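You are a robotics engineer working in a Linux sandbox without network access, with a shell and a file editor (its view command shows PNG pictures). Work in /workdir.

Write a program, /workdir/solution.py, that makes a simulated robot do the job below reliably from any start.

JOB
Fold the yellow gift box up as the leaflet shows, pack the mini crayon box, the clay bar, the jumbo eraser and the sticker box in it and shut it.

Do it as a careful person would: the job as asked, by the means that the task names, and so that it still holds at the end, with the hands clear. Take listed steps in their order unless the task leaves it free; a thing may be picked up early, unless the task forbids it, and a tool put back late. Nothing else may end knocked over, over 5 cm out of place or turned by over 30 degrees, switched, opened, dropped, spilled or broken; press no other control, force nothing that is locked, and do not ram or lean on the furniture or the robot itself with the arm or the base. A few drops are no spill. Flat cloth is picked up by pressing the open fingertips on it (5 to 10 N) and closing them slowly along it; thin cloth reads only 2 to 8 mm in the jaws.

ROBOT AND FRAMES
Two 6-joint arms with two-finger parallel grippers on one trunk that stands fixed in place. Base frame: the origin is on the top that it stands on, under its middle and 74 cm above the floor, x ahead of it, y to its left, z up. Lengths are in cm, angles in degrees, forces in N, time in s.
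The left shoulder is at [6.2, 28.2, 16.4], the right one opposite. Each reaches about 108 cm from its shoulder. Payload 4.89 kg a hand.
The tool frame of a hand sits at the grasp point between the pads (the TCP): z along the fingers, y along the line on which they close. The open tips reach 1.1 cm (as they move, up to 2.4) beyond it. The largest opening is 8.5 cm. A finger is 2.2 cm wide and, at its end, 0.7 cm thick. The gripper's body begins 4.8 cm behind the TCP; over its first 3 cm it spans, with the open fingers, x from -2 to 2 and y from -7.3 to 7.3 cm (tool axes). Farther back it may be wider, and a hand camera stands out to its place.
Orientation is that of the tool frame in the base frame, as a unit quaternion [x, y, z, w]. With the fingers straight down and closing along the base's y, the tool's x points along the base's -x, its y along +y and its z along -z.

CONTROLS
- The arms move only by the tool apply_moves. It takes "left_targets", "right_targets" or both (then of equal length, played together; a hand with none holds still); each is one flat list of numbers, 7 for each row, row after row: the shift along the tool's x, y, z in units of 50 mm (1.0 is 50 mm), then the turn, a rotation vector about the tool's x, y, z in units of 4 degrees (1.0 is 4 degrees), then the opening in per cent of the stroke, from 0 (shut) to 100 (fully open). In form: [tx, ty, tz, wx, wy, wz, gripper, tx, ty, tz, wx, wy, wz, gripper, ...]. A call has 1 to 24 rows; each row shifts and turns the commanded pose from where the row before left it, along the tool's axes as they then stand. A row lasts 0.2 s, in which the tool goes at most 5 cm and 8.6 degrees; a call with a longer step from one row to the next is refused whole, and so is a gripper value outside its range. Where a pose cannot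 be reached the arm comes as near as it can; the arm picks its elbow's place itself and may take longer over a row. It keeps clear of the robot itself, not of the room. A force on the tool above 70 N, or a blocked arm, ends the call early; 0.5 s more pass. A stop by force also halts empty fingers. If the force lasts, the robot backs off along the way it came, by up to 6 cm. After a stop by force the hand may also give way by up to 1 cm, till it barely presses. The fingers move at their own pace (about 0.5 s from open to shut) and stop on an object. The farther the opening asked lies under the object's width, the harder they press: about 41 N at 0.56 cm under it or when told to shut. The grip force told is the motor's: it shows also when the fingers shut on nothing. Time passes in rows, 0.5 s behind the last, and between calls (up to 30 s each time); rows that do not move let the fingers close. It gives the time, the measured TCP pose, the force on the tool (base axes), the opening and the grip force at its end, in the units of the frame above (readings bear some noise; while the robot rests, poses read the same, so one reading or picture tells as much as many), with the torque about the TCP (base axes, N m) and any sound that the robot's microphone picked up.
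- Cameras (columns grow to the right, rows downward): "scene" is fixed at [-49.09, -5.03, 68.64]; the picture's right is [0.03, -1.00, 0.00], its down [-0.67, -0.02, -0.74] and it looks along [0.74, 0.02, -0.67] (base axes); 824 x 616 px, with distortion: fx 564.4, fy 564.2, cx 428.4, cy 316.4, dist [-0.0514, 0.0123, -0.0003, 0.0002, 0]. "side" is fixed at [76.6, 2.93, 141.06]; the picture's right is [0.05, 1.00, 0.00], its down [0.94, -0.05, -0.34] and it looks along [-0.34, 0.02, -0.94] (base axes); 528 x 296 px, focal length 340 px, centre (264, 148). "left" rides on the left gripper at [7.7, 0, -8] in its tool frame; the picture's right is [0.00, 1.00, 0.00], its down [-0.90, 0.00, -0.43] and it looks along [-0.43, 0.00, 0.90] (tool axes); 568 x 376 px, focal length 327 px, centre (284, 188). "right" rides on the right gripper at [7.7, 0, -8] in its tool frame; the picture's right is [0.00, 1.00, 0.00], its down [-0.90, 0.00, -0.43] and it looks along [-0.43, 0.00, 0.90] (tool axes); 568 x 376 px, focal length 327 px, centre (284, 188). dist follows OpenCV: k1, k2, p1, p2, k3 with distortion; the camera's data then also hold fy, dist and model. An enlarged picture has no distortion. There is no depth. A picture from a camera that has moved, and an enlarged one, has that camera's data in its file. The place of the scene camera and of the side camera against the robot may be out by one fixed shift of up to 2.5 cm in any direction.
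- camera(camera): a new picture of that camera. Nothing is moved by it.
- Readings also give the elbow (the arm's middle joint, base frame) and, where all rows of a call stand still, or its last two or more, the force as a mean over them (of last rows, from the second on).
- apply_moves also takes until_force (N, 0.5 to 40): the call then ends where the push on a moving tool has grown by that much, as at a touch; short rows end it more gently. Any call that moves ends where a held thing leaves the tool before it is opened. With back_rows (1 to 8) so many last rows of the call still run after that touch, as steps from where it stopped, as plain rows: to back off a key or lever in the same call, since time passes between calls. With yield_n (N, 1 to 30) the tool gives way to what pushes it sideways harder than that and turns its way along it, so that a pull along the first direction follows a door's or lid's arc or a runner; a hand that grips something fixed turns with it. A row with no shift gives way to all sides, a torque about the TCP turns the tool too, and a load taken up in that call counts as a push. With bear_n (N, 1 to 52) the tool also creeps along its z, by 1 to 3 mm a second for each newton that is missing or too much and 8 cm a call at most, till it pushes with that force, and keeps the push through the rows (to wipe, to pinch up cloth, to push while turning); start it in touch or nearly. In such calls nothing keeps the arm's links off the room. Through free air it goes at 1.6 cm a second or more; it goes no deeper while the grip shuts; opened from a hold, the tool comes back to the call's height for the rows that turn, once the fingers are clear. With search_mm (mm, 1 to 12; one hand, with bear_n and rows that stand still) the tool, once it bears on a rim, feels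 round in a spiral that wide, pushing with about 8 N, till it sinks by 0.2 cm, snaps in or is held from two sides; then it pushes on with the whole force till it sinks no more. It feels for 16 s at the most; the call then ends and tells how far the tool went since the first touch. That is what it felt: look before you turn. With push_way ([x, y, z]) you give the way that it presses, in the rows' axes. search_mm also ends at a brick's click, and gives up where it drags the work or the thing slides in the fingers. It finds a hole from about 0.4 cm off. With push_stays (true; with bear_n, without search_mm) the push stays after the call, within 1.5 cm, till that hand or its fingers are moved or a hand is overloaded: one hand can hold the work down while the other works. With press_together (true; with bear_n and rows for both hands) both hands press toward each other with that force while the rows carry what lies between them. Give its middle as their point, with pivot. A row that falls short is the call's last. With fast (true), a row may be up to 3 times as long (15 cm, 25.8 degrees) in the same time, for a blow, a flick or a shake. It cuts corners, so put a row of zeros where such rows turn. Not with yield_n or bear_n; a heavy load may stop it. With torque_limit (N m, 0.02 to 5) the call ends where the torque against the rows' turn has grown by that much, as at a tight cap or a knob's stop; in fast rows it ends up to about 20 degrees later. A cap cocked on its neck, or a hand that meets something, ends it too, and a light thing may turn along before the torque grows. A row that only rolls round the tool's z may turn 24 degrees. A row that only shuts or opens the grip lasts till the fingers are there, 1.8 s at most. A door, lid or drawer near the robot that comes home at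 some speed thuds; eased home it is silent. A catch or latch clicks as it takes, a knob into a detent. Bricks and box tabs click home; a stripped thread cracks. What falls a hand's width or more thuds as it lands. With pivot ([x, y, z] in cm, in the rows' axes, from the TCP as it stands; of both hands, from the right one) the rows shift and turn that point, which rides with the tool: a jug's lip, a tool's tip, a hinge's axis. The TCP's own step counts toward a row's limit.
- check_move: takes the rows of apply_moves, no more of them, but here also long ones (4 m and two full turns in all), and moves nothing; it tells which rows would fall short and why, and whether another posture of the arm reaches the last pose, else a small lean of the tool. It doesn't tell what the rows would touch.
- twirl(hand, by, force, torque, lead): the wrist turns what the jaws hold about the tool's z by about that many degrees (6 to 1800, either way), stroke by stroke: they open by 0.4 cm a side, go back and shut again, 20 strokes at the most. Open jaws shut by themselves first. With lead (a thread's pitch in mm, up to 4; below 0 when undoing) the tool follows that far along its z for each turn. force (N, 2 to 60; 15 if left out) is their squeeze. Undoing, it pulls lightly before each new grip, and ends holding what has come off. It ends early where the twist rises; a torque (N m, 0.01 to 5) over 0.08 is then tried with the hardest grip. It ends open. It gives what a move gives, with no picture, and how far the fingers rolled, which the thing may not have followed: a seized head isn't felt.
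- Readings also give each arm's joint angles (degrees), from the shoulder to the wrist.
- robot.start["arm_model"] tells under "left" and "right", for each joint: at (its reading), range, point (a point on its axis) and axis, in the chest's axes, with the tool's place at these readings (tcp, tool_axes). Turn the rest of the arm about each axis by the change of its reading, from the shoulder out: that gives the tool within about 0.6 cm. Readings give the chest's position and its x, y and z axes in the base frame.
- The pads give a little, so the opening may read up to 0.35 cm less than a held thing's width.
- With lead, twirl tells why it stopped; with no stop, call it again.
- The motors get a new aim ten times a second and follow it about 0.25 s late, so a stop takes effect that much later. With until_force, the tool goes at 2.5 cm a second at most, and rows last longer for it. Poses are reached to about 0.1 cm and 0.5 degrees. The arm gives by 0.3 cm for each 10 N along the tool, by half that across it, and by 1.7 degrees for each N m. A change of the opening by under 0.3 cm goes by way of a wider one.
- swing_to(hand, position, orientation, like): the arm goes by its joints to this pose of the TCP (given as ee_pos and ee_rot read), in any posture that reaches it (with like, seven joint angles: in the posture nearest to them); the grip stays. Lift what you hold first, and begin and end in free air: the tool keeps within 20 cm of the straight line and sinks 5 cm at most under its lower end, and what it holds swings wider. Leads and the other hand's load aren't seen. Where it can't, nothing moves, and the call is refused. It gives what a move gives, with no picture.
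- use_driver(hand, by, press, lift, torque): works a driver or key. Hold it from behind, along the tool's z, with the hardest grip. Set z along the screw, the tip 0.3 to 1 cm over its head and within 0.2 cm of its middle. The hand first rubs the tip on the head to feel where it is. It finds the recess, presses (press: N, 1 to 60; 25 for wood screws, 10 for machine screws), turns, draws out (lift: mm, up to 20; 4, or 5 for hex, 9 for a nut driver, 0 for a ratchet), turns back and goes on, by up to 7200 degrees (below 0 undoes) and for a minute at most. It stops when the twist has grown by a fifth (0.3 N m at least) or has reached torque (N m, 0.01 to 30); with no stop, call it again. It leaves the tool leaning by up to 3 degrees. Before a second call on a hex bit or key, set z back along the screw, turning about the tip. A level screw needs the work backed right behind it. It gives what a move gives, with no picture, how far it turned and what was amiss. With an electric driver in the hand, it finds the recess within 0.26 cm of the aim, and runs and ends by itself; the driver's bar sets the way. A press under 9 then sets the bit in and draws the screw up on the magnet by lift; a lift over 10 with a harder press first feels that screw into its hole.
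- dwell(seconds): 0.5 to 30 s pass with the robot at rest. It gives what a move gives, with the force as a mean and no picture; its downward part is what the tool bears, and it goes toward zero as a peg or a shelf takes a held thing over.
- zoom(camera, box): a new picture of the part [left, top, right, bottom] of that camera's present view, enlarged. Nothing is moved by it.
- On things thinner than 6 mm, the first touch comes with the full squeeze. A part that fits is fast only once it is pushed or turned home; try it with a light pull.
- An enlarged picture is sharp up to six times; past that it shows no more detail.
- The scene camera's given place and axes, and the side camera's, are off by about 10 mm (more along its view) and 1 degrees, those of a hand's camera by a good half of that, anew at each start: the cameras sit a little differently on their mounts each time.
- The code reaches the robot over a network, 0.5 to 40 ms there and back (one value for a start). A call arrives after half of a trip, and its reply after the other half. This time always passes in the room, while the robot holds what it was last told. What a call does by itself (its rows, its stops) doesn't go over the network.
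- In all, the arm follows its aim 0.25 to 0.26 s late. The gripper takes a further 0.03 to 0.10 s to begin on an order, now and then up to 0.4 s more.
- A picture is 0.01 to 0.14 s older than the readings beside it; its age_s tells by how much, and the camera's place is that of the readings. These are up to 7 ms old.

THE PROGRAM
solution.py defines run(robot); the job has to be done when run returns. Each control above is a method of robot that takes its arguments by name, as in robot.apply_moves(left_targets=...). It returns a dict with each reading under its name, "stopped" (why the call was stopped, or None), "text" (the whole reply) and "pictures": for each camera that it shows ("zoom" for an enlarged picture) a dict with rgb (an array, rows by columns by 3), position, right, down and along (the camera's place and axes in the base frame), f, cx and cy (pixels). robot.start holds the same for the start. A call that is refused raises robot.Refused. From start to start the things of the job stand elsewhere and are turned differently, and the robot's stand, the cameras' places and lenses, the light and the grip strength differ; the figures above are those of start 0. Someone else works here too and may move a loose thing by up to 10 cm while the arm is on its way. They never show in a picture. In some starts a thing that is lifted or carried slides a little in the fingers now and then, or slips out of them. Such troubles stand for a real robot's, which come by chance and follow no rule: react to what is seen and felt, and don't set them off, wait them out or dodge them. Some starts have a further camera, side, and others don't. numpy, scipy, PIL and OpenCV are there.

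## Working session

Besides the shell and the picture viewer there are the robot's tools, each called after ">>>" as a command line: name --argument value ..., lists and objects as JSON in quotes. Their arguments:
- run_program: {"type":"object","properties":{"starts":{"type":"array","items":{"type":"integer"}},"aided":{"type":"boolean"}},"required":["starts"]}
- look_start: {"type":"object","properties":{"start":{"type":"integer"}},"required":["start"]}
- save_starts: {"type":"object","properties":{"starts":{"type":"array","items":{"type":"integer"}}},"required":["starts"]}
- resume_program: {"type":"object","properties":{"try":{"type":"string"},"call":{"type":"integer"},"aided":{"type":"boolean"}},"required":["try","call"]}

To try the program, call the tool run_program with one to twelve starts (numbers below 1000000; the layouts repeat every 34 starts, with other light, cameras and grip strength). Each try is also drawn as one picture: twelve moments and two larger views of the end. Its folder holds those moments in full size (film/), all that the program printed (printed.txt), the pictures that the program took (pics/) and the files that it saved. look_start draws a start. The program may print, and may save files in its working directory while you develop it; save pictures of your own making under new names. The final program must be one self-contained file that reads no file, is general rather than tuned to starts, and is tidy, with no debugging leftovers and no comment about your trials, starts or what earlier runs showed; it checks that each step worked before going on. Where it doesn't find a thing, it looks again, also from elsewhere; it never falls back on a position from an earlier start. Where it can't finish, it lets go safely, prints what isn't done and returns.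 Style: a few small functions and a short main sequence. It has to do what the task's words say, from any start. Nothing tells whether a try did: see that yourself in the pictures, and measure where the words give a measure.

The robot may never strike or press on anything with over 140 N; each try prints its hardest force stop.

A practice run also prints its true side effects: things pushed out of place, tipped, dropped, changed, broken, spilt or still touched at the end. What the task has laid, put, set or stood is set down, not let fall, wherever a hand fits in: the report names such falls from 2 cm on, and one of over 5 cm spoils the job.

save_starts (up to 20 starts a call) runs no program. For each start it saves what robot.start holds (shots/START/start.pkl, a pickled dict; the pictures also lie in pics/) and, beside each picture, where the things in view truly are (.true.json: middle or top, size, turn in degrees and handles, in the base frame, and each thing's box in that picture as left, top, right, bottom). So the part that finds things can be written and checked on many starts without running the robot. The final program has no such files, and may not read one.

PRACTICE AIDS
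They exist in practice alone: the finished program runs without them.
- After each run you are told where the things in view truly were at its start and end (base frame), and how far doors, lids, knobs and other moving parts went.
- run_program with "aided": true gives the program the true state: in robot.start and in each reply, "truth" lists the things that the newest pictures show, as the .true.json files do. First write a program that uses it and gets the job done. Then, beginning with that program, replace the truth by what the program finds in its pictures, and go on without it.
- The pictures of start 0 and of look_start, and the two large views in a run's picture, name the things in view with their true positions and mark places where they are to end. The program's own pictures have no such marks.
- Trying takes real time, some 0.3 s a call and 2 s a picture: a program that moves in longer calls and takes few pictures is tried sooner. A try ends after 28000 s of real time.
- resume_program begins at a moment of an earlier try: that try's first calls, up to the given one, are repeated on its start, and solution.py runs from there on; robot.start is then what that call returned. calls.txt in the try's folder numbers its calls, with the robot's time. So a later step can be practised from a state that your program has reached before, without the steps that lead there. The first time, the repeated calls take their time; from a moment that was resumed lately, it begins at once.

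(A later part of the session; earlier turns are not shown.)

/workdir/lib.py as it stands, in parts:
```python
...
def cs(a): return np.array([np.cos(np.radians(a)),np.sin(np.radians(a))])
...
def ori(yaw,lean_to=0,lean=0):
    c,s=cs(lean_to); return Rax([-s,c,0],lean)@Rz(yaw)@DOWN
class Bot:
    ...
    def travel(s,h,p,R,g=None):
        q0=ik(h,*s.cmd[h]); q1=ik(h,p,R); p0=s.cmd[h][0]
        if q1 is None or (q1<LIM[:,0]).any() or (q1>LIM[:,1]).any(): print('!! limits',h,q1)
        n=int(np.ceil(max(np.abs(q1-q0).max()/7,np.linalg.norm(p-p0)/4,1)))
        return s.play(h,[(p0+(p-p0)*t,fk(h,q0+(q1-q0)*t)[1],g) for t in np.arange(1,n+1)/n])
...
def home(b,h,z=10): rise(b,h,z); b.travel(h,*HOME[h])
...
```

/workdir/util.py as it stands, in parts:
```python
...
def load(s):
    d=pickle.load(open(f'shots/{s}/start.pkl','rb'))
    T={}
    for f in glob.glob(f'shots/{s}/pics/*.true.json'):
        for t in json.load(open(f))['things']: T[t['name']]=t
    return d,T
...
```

>>> run_program --starts '[12]' --aided true

```text
start 12: the program ran to its end; ended at 114 s after 77 calls; force stops 0; side effects: kit box is still touched; picture: runs/017_start12/film.png
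truly, at the start (base frame, cm): yellow gift box middle [22.7, 19.2, 0.2], turned 127.0 degrees; mini crayon box middle [46.3, -16.7, 1.3], turned -128.0 degrees; yellow gift box inside top [22.6, 19.1, 0.3], turned 127.0 degrees; clay bar middle [40.7, -23.8, 1.3], turned -128.0 degrees; jumbo eraser middle [40.2, -11.9, 1.2], turned -128.0 degrees; sticker box middle [34.7, -19.0, 1.3], turned -128.0 degrees; yellow gift box left front ear middle [37.2, 16.2, 0.2], turned to -0.0 degrees (shut 90.0, open 0.0); yellow gift box inner wall middle [34.8, 28.2, 0.2], turned to -0.0 degrees (shut 90.0, open 0.0); yellow gift box wall top middle [32.6, 26.6, 0.2], turned to -0.0 degrees (shut 90.0, open 0.0); blue goods tray middle [40.6, -17.9, 0.6], turned -128.0 degrees; yellow gift box left side middle [29.4, 10.3, 0.2], turned to 0.0 degrees (shut 90.0, open 0.0); yellow gift box front wall middle [30.4, 24.9, 0.2], turned to -0.0 degrees (shut 90.0, open 0.0); yellow gift box left back ear middle [21.7, 4.7, 0.2], turned to 0.0 degrees (shut 90.0, open 0.0); yellow gift box right front ear middle [23.9, 33.9, 0.2], turned to -0.0 degrees (shut 90.0, open 0.0)
truly, at the end (base frame, cm): yellow gift box middle [24.5, 9.3, 0.2], turned 125.0 degrees; mini crayon box middle [46.3, -16.7, 1.3], turned -128.0 degrees; yellow gift box inside top [24.3, 9.3, 0.3], turned 125.0 degrees; clay bar middle [40.7, -23.8, 1.3], turned -128.0 degrees; jumbo eraser middle [40.2, -11.9, 1.2], turned -128.0 degrees; sticker box middle [34.7, -19.0, 1.3], turned -128.0 degrees; yellow gift box right side middle [18.1, 18.4, 0.2], turned to 0.4 degrees (shut 90.0, open 0.0); yellow gift box left side middle [30.8, 0.3, 0.2], turned to 0.1 degrees (shut 90.0, open 0.0); yellow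 gift box right front ear middle [26.1, 24.0, 0.2], turned to -0.0 degrees (shut 90.0, open 0.0); yellow gift box back wall middle [16.6, 3.8, 0.2], turned to 0.1 degrees (shut 90.0, open 0.0); yellow gift box front wall middle [32.3, 14.9, 0.2], turned to 0.0 degrees (shut 90.0, open 0.0); yellow gift box right back ear middle [10.3, 12.9, 0.2], turned to 0.2 degrees (shut 90.0, open 0.0); yellow gift box left back ear middle [23.0, -5.2, 0.2], turned to 0.2 degrees (shut 90.0, open 0.0); yellow gift box left front ear middle [38.8, 5.9, 0.2], turned to 0.0 degrees (shut 90.0, open 0.0); yellow gift box wall top middle [34.6, 16.4, 0.2], turned to -0.0 degrees (shut 90.0, open 0.0); yellow gift box inner wall middle [36.8, 18.0, 0.2], turned to -0.0 degrees (shut 90.0, open 0.0)
truly, parts that move: yellow gift box left front ear turns from 90 (shut) to 0 (open) degrees: -0 at the start, -0 to -0 on the way, 0 at the end; yellow gift box inner wall turns from 90 (shut) to 0 (open) degrees: -0 at the start, -0 to -0 on the way, -0 at the end; yellow gift box wall top turns from 90 (shut) to 0 (open) degrees: -0 at the start, -0 to -0 on the way, -0 at the end; yellow gift box left side turns from 90 (shut) to 0 (open) degrees: 0 at the start, 0 to 0.2 on the way, 0.1 at the end; yellow gift box front wall turns from 90 (shut) to 0 (open) degrees: -0 at the start, -0 to -0 on the way, 0 at the end; yellow gift box left back ear turns from 90 (shut) to 0 (open) degrees: 0 at the start, 0 to 0.2 on the way, 0.2 at the end; yellow gift box right front ear turns from 90 (shut) to 0 (open) degrees: -0 at the start, -0 to -0 on the way, -0 at the end; yellow gift box right side turns from 90 (shut) to 0 (open) degrees: 0 at the start, 0 to 0.4 on the way, 0.4 at the end
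[22.7 19.2  0. ] 37.0
[25.4  9.3  0. ] 31.0
[24.7 10.1  0. ] 35.0
[25.1  8.6  0. ] 34.0
[25.1  8.6  0. ] 34.0
[25.1  8.6  0. ] 34.0
!! left t43 ["left hand out of reach, approached as far as the arm can: row 3 (row 3: the arm would meet the robot's body; short by 2.7 cm and 0.0 degrees)"]
!! left t45 ["left hand out of reach, approached as far as the arm can: row 7 (row 7: the arm would meet the robot's body; short by 0.3 cm and 0.0 degrees)"]
!! left t45 ["left hand out of reach, approached as far as the arm can: row 1 (row 1: the arm would meet the robot's body; short by 0.0 cm and 0.0 degrees)"]
!! right t46 ["stopped in row 2 (left hand): the arm was blocked (arm near the robot's body); the commanded pose is now the measured one"]
!! right t47 ["stopped in row 1 (left hand): the arm was blocked (arm near the robot's body); the commanded pose is now the measured one"]
edge 0.54 [ -0.09 -12.86   0.09] False
lift F [-0.36  0.   -0.2 ]
## lift ([24.4, 9.3, 0.2], 35.0, 0) 
fold F [-0.55  0.97 -0.3 ] [-0.02 -0.06  0.32]
## fold ([24.4, 9.3, 0.2], 35.0, 0) 
!! left t98 ["left hand out of reach, approached as far as the arm can: row 3 (row 3: the arm would meet the robot's body; short by 2.8 cm and 0.0 degrees)"]
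!! left t101 ["left hand out of reach, approached as far as the arm can: row 1 (row 1: the arm would meet the robot's body; short by 2.1 cm and 0.0 degrees)"]
edge -0.71 [ 0.14 14.11  2.22] False
!! left t110 ["left hand out of reach, approached as far as the arm can: row 1 (row 1: the arm would meet the robot's body; short by 1.3 cm and 0.0 degrees)"]
!! left t111 ["left hand out of reach, approached as far as the arm can: row 1 (row 1: the arm would meet the robot's body; short by 4.3 cm and 0.0 degrees)"]
lift F [-0.39  0.5   0.3 ]
!! left t113 ["left hand out of reach, approached as far as the arm can: row 6 (row 6: the arm would meet the robot's body; short by 0.4 cm and 0.0 degrees)"]
## lift ([24.5, 9.3, 0.2], 35.0, 0) 
!! left t113 ["left hand out of reach, approached as far as the arm can: row 1 (row 1: the arm would meet the robot's body; short by 0.9 cm and 7.0 degrees)"]
fold F [-0.86 -0.02 -0.2 ] [0.05 8.47 0.15]
!! left t114 ["left hand out of reach, approached as far as the arm can: row 1 (row 1: the arm would meet the robot's body; short by 3.8 cm and 7.0 degrees)"]
## fold ([24.5, 9.3, 0.2], 35.0, 0)
```

```bash
cd /workdir
cat > solution.py <<'E'
exec(open('/workdir/lib.py').read())
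import pickle,re
def run(robot):
    b=Bot(robot); home(b,'left'); b.travel('right',np.array([55,-55,35.]),ori(0),0)
    b.travel('left',np.array([45,15,25.]),ori(-45),0)
    rng=np.random.default_rng(0); out=[]
    def row(A,B,g=0): return [*(A[1].T@(B[0]-A[0])/5),*(np.degrees(Rot.from_matrix(A[1].T@B[1]).as_rotvec())/4),g]
    for i in range(400):
        yaw=rng.uniform(-150,60); lt=rng.uniform(-180,180); ln=rng.choice([0,15,30,45]); R=ori(yaw,lt,ln)
        z=rng.choice([2.5,2.5,8,16]); a=rng.uniform(-80,-20)
        p1=np.r_[np.array([6,42])+55*cs(a),z]
        p2=np.r_[np.array([6,42])+15*cs(a),z] if i%3 else np.r_[np.array([0,0])+rng.normal(size=2)*3,z]
        if i%3==0: p1=np.array([45,rng.uniform(-15,25),z])
        rows=row(b.cmd['left'],(p1,R))+row((p1,R),(p2,R))
        t=robot.check_move(left_targets=[float(x) for x in rows])['text']; out.append((p1,p2,R,yaw,lt,ln,t))
        if i<3: print(t)
    pickle.dump(out,open('cm.pkl','wb'))
E
```

```text
(no output)
```

>>> run_program --starts '[12]'

```text
start 12: the program ran to its end; ended at 14 s after 403 calls; force stops 0; side effects: none; picture: runs/018_start12/film.png
truly, at the start (base frame, cm): yellow gift box middle [22.7, 19.2, 0.2], turned 127.0 degrees; mini crayon box middle [46.3, -16.7, 1.3], turned -128.0 degrees; yellow gift box inside top [22.6, 19.1, 0.3], turned 127.0 degrees; clay bar middle [40.7, -23.8, 1.3], turned -128.0 degrees; jumbo eraser middle [40.2, -11.9, 1.2], turned -128.0 degrees; sticker box middle [34.7, -19.0, 1.3], turned -128.0 degrees; yellow gift box left front ear middle [37.2, 16.2, 0.2], turned to -0.0 degrees (shut 90.0, open 0.0); yellow gift box inner wall middle [34.8, 28.2, 0.2], turned to -0.0 degrees (shut 90.0, open 0.0); yellow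 gift box wall top middle [32.6, 26.6, 0.2], turned to -0.0 degrees (shut 90.0, open 0.0); blue goods tray middle [40.6, -17.9, 0.6], turned -128.0 degrees; yellow gift box left side middle [29.4, 10.3, 0.2], turned to 0.0 degrees (shut 90.0, open 0.0); yellow gift box front wall middle [30.4, 24.9, 0.2], turned to -0.0 degrees (shut 90.0, open 0.0); yellow gift box left back ear middle [21.7, 4.7, 0.2], turned to 0.0 degrees (shut 90.0, open 0.0); yellow gift box right front ear middle [23.9, 33.9, 0.2], turned to -0.0 degrees (shut 90.0, open 0.0)
truly, at the end (base frame, cm): yellow gift box middle [22.7, 19.2, 0.2], turned 127.0 degrees; mini crayon box middle [46.3, -16.7, 1.3], turned -128.0 degrees; yellow gift box inside top [22.6, 19.1, 0.3], turned 127.0 degrees; clay bar middle [40.7, -23.8, 1.3], turned -128.0 degrees; jumbo eraser middle [40.2, -11.9, 1.2], turned -128.0 degrees; sticker box middle [34.7, -19.0, 1.3], turned -128.0 degrees; yellow gift box left front ear middle [37.2, 16.2, 0.2], turned to -0.0 degrees (shut 90.0, open 0.0); yellow gift box left side middle [29.4, 10.3, 0.2], turned to 0.0 degrees (shut 90.0, open 0.0); yellow gift box inner wall middle [34.8, 28.2, 0.2], turned to -0.0 degrees (shut 90.0, open 0.0); yellow gift box wall top middle [32.6, 26.6, 0.2], turned to -0.0 degrees (shut 90.0, open 0.0); yellow gift box front wall middle [30.4, 24.9, 0.2], turned to -0.0 degrees (shut 90.0, open 0.0); yellow gift box left back ear middle [21.7, 4.7, 0.2], turned to 0.0 degrees (shut 90.0, open 0.0); yellow gift box right front ear middle [23.9, 33.9, 0.2], turned to -0.0 degrees (shut 90.0, open 0.0); yellow gift box back wall middle [15.1, 13.5, 0.2], turned to -0.0 degrees (shut 90.0, open 0.0); yellow gift box right side middle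 [16.1, 28.1, 0.2], turned to 0.0 degrees (shut 90.0, open 0.0); blue goods tray middle [40.6, -17.9, 0.6], turned -128.0 degrees
truly, parts that move: yellow gift box left front ear turns from 90 (shut) to 0 (open) degrees: -0 at the start, -0 to -0 on the way, -0 at the end; yellow gift box inner wall turns from 90 (shut) to 0 (open) degrees: -0 at the start, -0 to -0 on the way, -0 at the end; yellow gift box wall top turns from 90 (shut) to 0 (open) degrees: -0 at the start, -0 to -0 on the way, -0 at the end; yellow gift box left side turns from 90 (shut) to 0 (open) degrees: 0 at the start, 0 to 0 on the way, 0 at the end; yellow gift box front wall turns from 90 (shut) to 0 (open) degrees: -0 at the start, -0 to -0 on the way, -0 at the end; yellow gift box left back ear turns from 90 (shut) to 0 (open) degrees: 0 at the start, 0 to 0 on the way, 0 at the end; yellow gift box right front ear turns from 90 (shut) to 0 (open) degrees: -0 at the start, -0 to -0 on the way, -0 at the end; yellow gift box right side turns from 90 (shut) to 0 (open) degrees: 0 at the start, 0 to 0 on the way, 0 at the end
left hand would fall short: row 2 (row 2: the arm would meet the robot's body; short by 11.3 cm and 0.0 degrees; no clear posture reaches the last pose from here)
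left hand would fall short: row 2 (row 2: the arm would meet the robot's body; short by 1.8 cm and 0.0 degrees; no clear posture reaches the last pose from here; it does with the tool turned by [8.0, 11.0, -6.0] degrees about the base axes)
left hand would fall short: row 2 (row 2: the arm would meet the robot's body; short by 23.8 cm and 0.0 degrees; no clear posture reaches the last pose from here)
```

```bash
cd /workdir; ls runs/017_start12/film; python3 -c "
import cv2,glob,numpy as np
fs=sorted(glob.glob('runs/017_start12/film/*'))
cv2.imwrite('pics/t.png',np.hstack([cv2.imread(fs[k]) for k in (6,10)]))"
```

```text
00_0s.png
01_8s.png
02_24s.png
03_34s.png
04_40s.png
05_40s.png
06_58s.png
07_70s.png
08_83s.png
09_93s.png
10_113s.png
11_114s.png
```

View /workdir/pics/t.png

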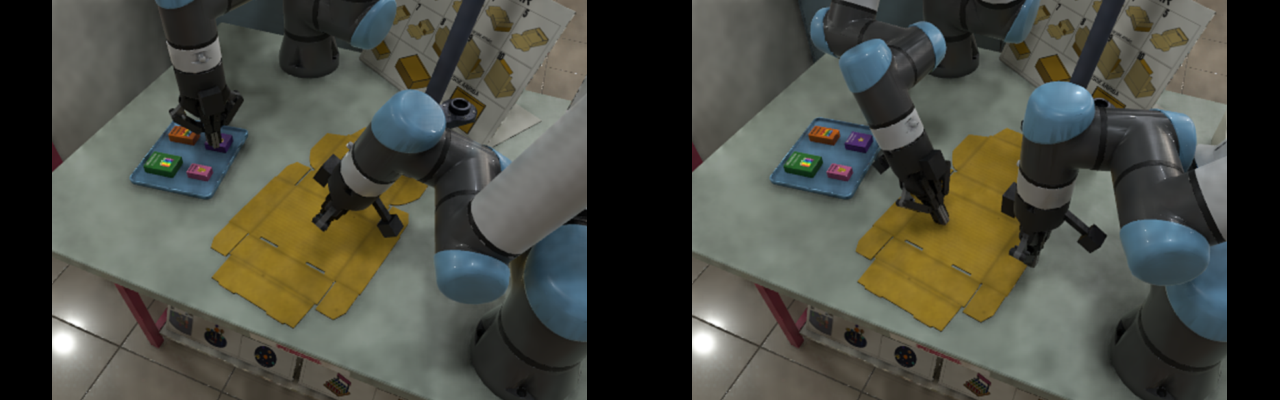

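```bash
cd /workdir; ls; wc -l lib.py kin.py util.py solution.py
```

```text
kin.py
leaf.py
lib.py
lib0.py
o1.py
o2.py
pics
runs
shots
solution.py
start0
survey.py
util.py
  132 lib.py
   44 kin.py
   26 util.py
   17 solution.py
  219 total
```

```bash
cd /workdir; cat lib.py; cat kin.py; cat util.py; cat solution.py
```

```text
import numpy as np, cv2, time
from scipy.spatial.transform import Rotation as Rot
exec(open('/workdir/kin.py').read().split("if __name__")[0])
np.set_printoptions(precision=2,suppress=True,linewidth=160)
def Rax(v,a): v=np.array(v,float); return Rot.from_rotvec(v/np.linalg.norm(v)*np.radians(a)).as_matrix()
def Rz(a): return Rax([0,0,1],a)
def cs(a): return np.array([np.cos(np.radians(a)),np.sin(np.radians(a))])
DOWN=np.diag([-1.,1,-1]); UP=np.array([0,0,1.])
OTHER={'left':'right','right':'left'}
def tiplen(g): return float(np.interp(g,[0,15,30,50,75,100],[2.39,2.45,2.4,2.22,1.79,1.1]))
def ori(yaw,lean_to=0,lean=0):
    c,s=cs(lean_to); return Rax([-s,c,0],lean)@Rz(yaw)@DOWN
class Bot:
    def __init__(s,robot):
        s.r=robot; s.last=robot.start; s.cmd={}; s.grip={}
        for h in ('left','right'):
            s.cmd[h]=s.pose(h); s.grip[h]=min(100,max(0,s.last[h+'_finger_gap']/8.5*100))
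            if s.grip[h]<12: s.grip[h]=0
    def pose(s,h): return np.array(s.last[h+'_ee_pos']),Rot.from_quat(s.last[h+'_ee_rot']).as_matrix()
    def force(s,h): return np.array(s.last[h+'_ft_force'])
    def play(s,h,path,step=4.5,turn=8.0,**kw):
        rows=[]; poses=[]; P,R=s.cmd[h]; g=s.grip[h]
        for w in path:
            p=P if w[0] is None else np.array(w[0],float); Q=R if w[1] is None else w[1]
            if len(w)>2 and w[2] is not None: g=w[2]
            rv=Rot.from_matrix(R.T@Q).as_rotvec()
            k=max(1,int(np.ceil(np.linalg.norm(p-P)/step-1e-6)),int(np.ceil(np.degrees(np.linalg.norm(rv))/turn-1e-6))); d=(p-P)/k
            for j in range(k):
                rows.append([*(R.T@d/5),*(np.degrees(rv/k)/4),g]); P,R=P+d,R@Rot.from_rotvec(rv/k).as_matrix(); poses.append((P,R))
        for a in range(0,len(rows),24):
            b=min(len(rows),a+24)
            s.last=s.r.apply_moves(**{h+'_targets':[float(x) for r in rows[a:b] for x in r]},**kw)
            s.cmd[h]=poses[b-1]; s.grip[h]=rows[b-1][6]
            odd=[f'{k}: {v}' for k,v in s.last.items() if 'reach' in k or 'sound' in k or 'heard' in k or 'clear' in k]
            if s.last['stopped'] and 'as much as was asked' not in s.last['stopped']: odd.append(s.last['stopped'])
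            if odd: print('!!',h,f"t{s.last['time']:.0f}",str(odd)[:330])
            if s.last['stopped'] or kw.get('bear_n') or kw.get('yield_n') or any('reach' in k for k in s.last):
                s.cmd[h]=s.pose(h)
                if not kw.get('bear_n') or s.last['stopped']: break
        return s.last
    def go(s,h,p=None,R=None,g=None,**kw): return s.play(h,[(p,R,g)],**kw)
    def shift(s,h,d,**kw): return s.go(h,s.cmd[h][0]+d,**kw)
    def travel(s,h,p,R,g=None):
        q0=ik(h,*s.cmd[h]); q1=ik(h,p,R); p0=s.cmd[h][0]
        if q1 is None or (q1<LIM[:,0]).any() or (q1>LIM[:,1]).any(): print('!! limits',h,q1)
        n=int(np.ceil(max(np.abs(q1-q0).max()/7,np.linalg.norm(p-p0)/4,1)))
        return s.play(h,[(p0+(p-p0)*t,fk(h,q0+(q1-q0)*t)[1],g) for t in np.arange(1,n+1)/n])
    def press(s,h,n,stay=True):
        return s.play(h,[(None,None)]*4,bear_n=n,push_stays=stay,push_way=list(s.cmd[h][1].T@-UP))
HOME={'left':(np.array([42,30,20.]),ori(-60)),'right':(np.array([40,-18,20.]),ori(60))}
class Fr:
    def __init__(s,b,x,y,a): s.b=b; s.o=np.array([x,y,0.]); s.a=a; s.M=Rz(a)
    def w(s,p,R,g=0,off=(0,0,0)):
        R=s.M@R; return (s.o+s.M@np.array(p,float)-R@(np.array(off,float)+[0,0,tiplen(g)]),R,g)
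    def go(s,h,p,R,g=0,off=(0,0,0),**kw): return s.b.play(h,[s.w(p,R,g,off)],**kw)
    def path(s,h,ps,R,g=0,off=(0,0,0),**kw): return s.b.play(h,[s.w(p,R,g,off) for p in ps],**kw)
    def over(s,h,p,R,g=0,off=(0,0,0),z=9):
        b=s.b; rise(b,h,z); b.travel(h,*s.w([p[0],p[1],max(z,p[2])],R,g,off)); return s.go(h,p,R,g,off,step=3)
    def tip(s,h,off=(0,0,0)):
        p,R=s.b.pose(h); return s.M.T@(p+R@(np.array(off,float)+[0,0,tiplen(s.b.grip[h])])-s.o)
    def F(s,h): return s.M.T@s.b.force(h)
def rise(b,h,z):
    p,R=b.cmd[h]; dz=z-(p+R[:,2]*2.4)[2]
    if dz>0.3: b.shift(h,[0,0,dz])
def home(b,h,z=10): rise(b,h,z); b.travel(h,*HOME[h])
def low_corner(R):
    return np.array([1.1*np.sign(-R[2,0])*(abs(R[2,0])>.02),.42*np.sign(-R[2,1])*(abs(R[2,1])>.02),0])
def hold(f,h,p,R,n=30,z=9,top=0.3):
    o=low_corner(R); f.over(h,[p[0],p[1],top+0.7],R,0,o,z=z)
    f.go(h,[p[0],p[1],top-0.8],R,0,o,until_force=2,step=0.25); f.b.press(h,n,n>0)
SH={'left side':'Ls','right side':'Rs','left front ear':'Lfe','right front ear':'Rfe','left back ear':'Lbe','right back ear':'Rbe','front wall':'F','wall top':'T','inner wall':'I','back wall':'B','lid':'Lid','left lid wing':'Lw','right lid wing':'Rw'}
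def state(b,tag='',cams=('scene',),zoom=True):
    T={}
    for c in cams:
        r=b.r.camera(camera=c)
        for t in r.get('truth',[]): T[t['name']]=t
    t=T.get('yellow gift box')
    if tag is not None: print('##',tag,(t['centre'],t['yaw']-90,t['tilt']) if t else '',' '.join(f"{SH.get(k[16:],k[16:])}={v['now']:.0f}" for k,v in T.items() if 'now' in v and abs(v['now'])>1.5))
    return T
def locate(b,cams=('side',)):
    t=state(b,None,cams)['yellow gift box']; return Fr(b,t['centre'][0],t['centre'][1],t['yaw']-90)
def snap(b,c,cam='scene',half=20):
    p=b.r.start['pictures'][cam] if cam in b.r.start.get('pictures',{}) else b.r.camera(camera=cam)['pictures'][cam]
    d=np.array(c)-p['position']; z=d@p['along']; x=p['cx']+p['f']*(d@p['right'])/z; y=p['cy']+p['f']*(d@p['down'])/z; w=p['f']*half/z
    H,W=p['rgb'].shape[:2]
    return b.r.zoom(camera=cam,box=[int(max(0,x-w)),int(max(0,y-w*.75)),int(min(W,x+w)),int(min(H,y+w*.75))])
# ---- primitives
def drag(f,h,to):
    b=f.b; R=ori(0); hold(f,h,[0,-3],R,n=12)
    d=np.r_[to,0]-f.o; b.shift(h,d*1.2,bear_n=12,step=1.0); rise(b,h,6)
def turn(f,h,by):
    b=f.b; s=np.sign(by); R=ori(0); o=(0,.42*s,0)
    f.over(h,[15.3,-s*9.2,0.8],R,0,o); f.go(h,[15.3,-s*9.2,0.12],R,0,o,step=0.25)
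    c=np.array([-13,0,0.]); f.b.play(h,[f.w(c+Rz(t)@([15.3,-s*8.1,0.12]-c),Rz(t)@R,0,o) for t in np.linspace(0,by,int(abs(by)/2)+2)])
    b.shift(h,f.M@Rz(by)@[0,-s*.6,0]); rise(b,h,6)
def flap_point(hinge,inward,r,t,n=0.0):
    """point at radius r of a flap folded by t degrees, n behind its mid-plane"""
    c,s=cs(t); i=np.r_[cs(inward),0]
    return np.r_[hinge,0.15]+i*(-r*c-n*s)+UP*(r*s-n*c)
def edge_lift(f,h,hinge,inward,L,to=55,pre=0.5,yaw=None):
    b=f.b; R=ori(inward); o=(-1.1,0,0); i=np.r_[cs(inward),0]
    P=lambda r,t: flap_point(hinge,inward,r,t,0.11)
    f.over(h,P(L+0.7,0)+[0,0,0.8],R,0,o); f.go(h,P(L+0.7,0)+[0,0,0.15],R,0,o,step=0.25)
    bias=(P(L+0.7,0)+[0,0,0.15]-f.tip(h,o))*UP
    f.go(h,P(L+0.6,0)+bias,R,0,o)
    r=f.go(h,P(L-0.7,0)+bias,R,0,o,until_force=2.5,step=0.12)
    e=(f.tip(h,o)-P(L,0))@i; print('edge',round(e,2),f.tip(h,o),bool(r['stopped']))
    P2=lambda r,t: P(r,t)+i*e+bias
    b.go(h,*f.w(P2(L-0.1,0),R,0,o))
    f.path(h,[P2(L-pre*.6,0),P2(L-pre,0)]+[P2(L-pre,t) for t in np.linspace(3,to,int(to/6)+1)],R,0,o)
    print('lift F',f.F(h))
    f.path(h,[P2(L+0.3,to),P2(L+1.2,to*.8),P2(L+1.2,to*.4),P2(L+1,10)],R,0,o,step=0.8)
    return e
def over_fold(f,h,hinge,inward,L,to,lean=15):
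    R=ori(inward,inward+180,lean); o=(-1.1,0,0); P=lambda r,t,n=0.15: flap_point(hinge,inward,r,t,n)
    ps=[P(L+0.9,0)*[1,1,0]+[0,0,0.8]]
    for t in range(20,76,8):
        p=P(L,t); d=min(1.2,p[2]-0.8); ps.append(p-UP*d+np.r_[cs(inward),0]*d*np.tan(np.radians(lean)))
    ps+=[P(L-1.1,t) for t in np.linspace(82,to,9)]
    f.path(h,ps+[ps[-1]],R,0,o)
    print('fold F',f.F(h),f.tip(h,o)-ps[-1])
    f.path(h,[P(L-1.1,t) for t in np.linspace(to,65,6)]+[P(L+2,60)],R,0,o)
def ear(f,h,su,sv,to,yaw,lean_to=0,lean=0,z=2.3,r=3.9):
    R=ori(yaw,lean_to,lean)
    def P(t):
        c,s=cs(t); e=np.array([su*c,-sv*s,0]); n=np.array([su*s,sv*c,0])
        k=np.array([1.1*np.sign(-n@R[:,0]),.5*np.sign(-n@R[:,1]),0]); q=R@k
        up=-R[:,2]/-R[2,2]*(4.6-z); m=max(0,-n@up)
        return np.array([su*6.8,sv*8.65,z])+e*r+n*(0.15-n@q+m)
    f.over(h,P(0)+[0,sv*1.5,0],R)
    f.path(h,[P(t) for t in np.linspace(0,to,20)]+[P(to)],R); print('ear F',f.F(h))
    f.path(h,[P(t) for t in np.linspace(to,65,7)],R)
import numpy as np
from scipy.spatial.transform import Rotation as Rot
def _r(v,a): return Rot.from_rotvec(np.array(v,float)*np.radians(a)).as_matrix()
LIM=np.array([[-170,170],[-95,112],[2,164],[-66,273],[-170,170],[-175,175]],float)
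# left arm at zero: upper arm up, forearm up ; right arm is the mirror image in y
def fk(h,q):
    """q: 6 angles. returns tcp,R,points"""
    q1,q2,q3,q4,q5,q6=q
    A=_r([0,0,-1],q1); b=np.array([6,42,16.4])
    sh=b+A@[0,-13.8,0]; B=A@_r([0,1,0],q2)
    e0=sh+B@[0,0,42.5]; e1=e0+A@[0,13.1,0]; C=B@_r([0,1,0],q3)
    w1=e1+C@[0,0,39.2]; w2=w1+A@[0,-12.7,0]; D=C@_r([0,-1,0],q4)
    w3=w2+D@[10,0,0]; E=D@_r([1,0,0],q5-90); F=E@_r([0,0,1],q6)
    R=F@np.diag([-1.,1,-1]); fl=w3+R[:,2]*10; tcp=w3+R[:,2]*24.2
    P=np.array([b,sh,e0,e1,w1,w2,w3,fl,tcp])
    if h=='right':
        M=np.diag([1.,-1,1]); P=P@M; R=M@R@M
    return P[-1],R,P
def ik(h,p,R,flip=False):
    p=np.array(p,float)
    if h=='right':
        M=np.diag([1.,-1,1]); p=M@p; R=M@R@M
    w=p-R[:,2]*24.2-[6,42,16.4]; r=np.hypot(w[0],w[1]); off=13.4
    if r<off+1e-6: return None
    a=np.arctan2(w[1],w[0])+np.arcsin(off/r)
    A=_r([0,0,1],np.degrees(a)); F=A.T@R@np.diag([-1.,1,-1]); z=F[:,2]
    t=np.arcsin(np.clip(-z[1],-1,1)); pit=np.arctan2(z[0],z[2])
    if flip: t=np.pi-t; pit+=np.pi
    q5=(np.degrees(t)+90+180)%360-180
    D=_r([0,1,0],np.degrees(pit)); G=(D@_r([1,0,0],np.degrees(t))).T@F; q6=np.degrees(np.arctan2(G[1,0],G[0,0]))
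    u=A.T@w-D@[10,0,0]; L=np.hypot(u[0],u[2]); c=(L*L-42.5**2-39.2**2)/(2*42.5*39.2)
    if abs(c)>1: return None
    q3=np.arccos(c); q2=np.arctan2(u[0],u[2])-np.arctan2(39.2*np.sin(q3),42.5+39.2*np.cos(q3))
    q4=(np.degrees(q2+q3-pit)+76)%360-76
    return np.array([-np.degrees(a),np.degrees(q2),np.degrees(q3),q4,q5,q6])
if __name__=='__main__':
    from util import *
    np.set_printoptions(precision=2,suppress=True)
    for s in range(3):
        d,T=load(s)
        for h in('left','right'):
            q=np.delete(d['arm_model'][h]['at'],2); p,R,P=fk(h,q)
            print(p-d[h+'_ee_pos'],(P[3]-d[h+'_elbow']),ik(h,d[h+'_ee_pos'],Rot.from_quat(d[h+'_ee_rot']).as_matrix())-q)
    print(ik('right',[38.94,-6.3,28.06],Rot.from_quat([0.952, 0.306, -0.001, -0.002]).as_matrix()))
import pickle,json,glob,os,cv2,numpy as np
def load(s):
    d=pickle.load(open(f'shots/{s}/start.pkl','rb'))
    T={}
    for f in glob.glob(f'shots/{s}/pics/*.true.json'):
        for t in json.load(open(f))['things']: T[t['name']]=t
    return d,T
def loadpic(path):
    p=json.load(open(path.replace('.png','.json'))); 
    for k in ('position','right','down','along','dist'):
        if k in p: p[k]=np.array(p[k],float)
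    p['rgb']=cv2.imread(path)[:,:,::-1].copy(); return p
def project(p,X):
    d=np.asarray(X,float)-p['position']
    z=d@p['along']; z=np.where(z>1e-3,z,1e-3); x=d@p['right']/z; y=d@p['down']/z
    if p.get('dist') is not None:
        k1,k2,p1,p2,k3=p['dist']; r=np.minimum(x*x+y*y,2); g=1+k1*r+k2*r*r+k3*r**3
        x,y=x*g+2*p1*x*y+p2*(r+2*x*x),y*g+p1*(r+2*y*y)+2*p2*x*y
    return np.stack([p['f']*x+p['cx'],p.get('fy',p['f'])*y+p['cy']],-1)
def ortho(p,c,ang,ur,vr,res,z=0.3):
    """columns: u along ang; rows: -v"""
    a=np.radians(ang); u=np.arange(ur[0],ur[1],1/res); v=np.arange(vr[1],vr[0],-1/res)
    U,V=np.meshgrid(u,v)
    X=np.stack([c[0]+U*np.cos(a)-V*np.sin(a),c[1]+U*np.sin(a)+V*np.cos(a),np.full_like(U,z)],-1)
    q=project(p,X).astype(np.float32)
    return cv2.remap(p['rgb'],q[...,0]-.5,q[...,1]-.5,cv2.INTER_LINEAR)
exec(open('/workdir/lib.py').read())
import pickle,re
def run(robot):
    b=Bot(robot); home(b,'left'); b.travel('right',np.array([55,-55,35.]),ori(0),0)
    b.travel('left',np.array([45,15,25.]),ori(-45),0)
    rng=np.random.default_rng(0); out=[]
    def row(A,B,g=0): return [*(A[1].T@(B[0]-A[0])/5),*(np.degrees(Rot.from_matrix(A[1].T@B[1]).as_rotvec())/4),g]
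    for i in range(400):
        yaw=rng.uniform(-150,60); lt=rng.uniform(-180,180); ln=rng.choice([0,15,30,45]); R=ori(yaw,lt,ln)
        z=rng.choice([2.5,2.5,8,16]); a=rng.uniform(-80,-20)
        p1=np.r_[np.array([6,42])+55*cs(a),z]
        p2=np.r_[np.array([6,42])+15*cs(a),z] if i%3 else np.r_[np.array([0,0])+rng.normal(size=2)*3,z]
        if i%3==0: p1=np.array([45,rng.uniform(-15,25),z])
        rows=row(b.cmd['left'],(p1,R))+row((p1,R),(p2,R))
        t=robot.check_move(left_targets=[float(x) for x in rows])['text']; out.append((p1,p2,R,yaw,lt,ln,t))
        if i<3: print(t)
    pickle.dump(out,open('cm.pkl','wb'))
```

```bash
cd /workdir; ls runs | tail -25; ls pics start0/pics; cat leaf.py; python3 -c "
import pickle,re,collections
D=pickle.load(open('runs/018_start12/cm.pkl','rb'))
c=collections.Counter(re.sub(r'[-\d.]+','N',d[-1]) for d in D)
for k,v in c.most_common(12): print(v,k[:400].replace('\n',' | '))
"
```

```text
002_start1
004_start1
005_start2
005_start4
005_start9
006_start0
007_start0
008_start19
009_start19
010_start19
011_start19
012_start19
013_start19
014_start19
015_start19
016_start19
017_start12
018_start12
pics:
leaf.png
o0.png
o17.png
sheet0.png
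sheet12.png
sheet18.png
sheet24.png
sheet30.png
sheet6.png
t.png

start0/pics:
000_left.json
000_left.png
000_right.json
000_right.png
000_scene.json
000_scene.png
000_side.json
000_side.png
import cv2,numpy as np
ims=[cv2.imread(f'runs/005_start{s}/pics/00{k}_zoom.png') for s,k in ((9,2),(2,3),(9,4),(2,5))]
cv2.imwrite('pics/leaf.png',np.vstack([np.hstack(ims[:2]),np.hstack(ims[2:])]))
173 left hand would fall short: row N (row N: the arm would meet the robot's body; short by N cm and N degrees; no clear posture reaches the last pose from here; it does with the tool turned by [N, N, N] degrees about the base axes)
155 left hand would fall short: row N (row N: the arm would meet the robot's body; short by N cm and N degrees; no clear posture reaches the last pose from here)
54 every row is in reach
7 left hand would fall short: row N, N (row N: the arm would meet the other arm; short by N cm and N degrees; another posture of the arm reaches the last pose)
5 left hand would fall short: row N (row N: the arm would meet the other arm; short by N cm and N degrees; no clear posture reaches the last pose from here)
4 left hand would fall short: row N (row N: the arm would meet the robot's body; short by N cm and N degrees; another posture of the arm reaches the last pose)
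1 left hand would fall short: row N, N (row N: the arm would meet the robot's body; short by N cm and N degrees; no clear posture reaches the last pose from here; it does with the tool turned by [N, N, N] degrees about the base axes)
1 left hand would fall short: row N, N (row N: the arm would meet the other arm; short by N cm and N degrees; no clear posture reaches the last pose from here; it does with the tool turned by [N, N, N] degrees about the base axes)
```

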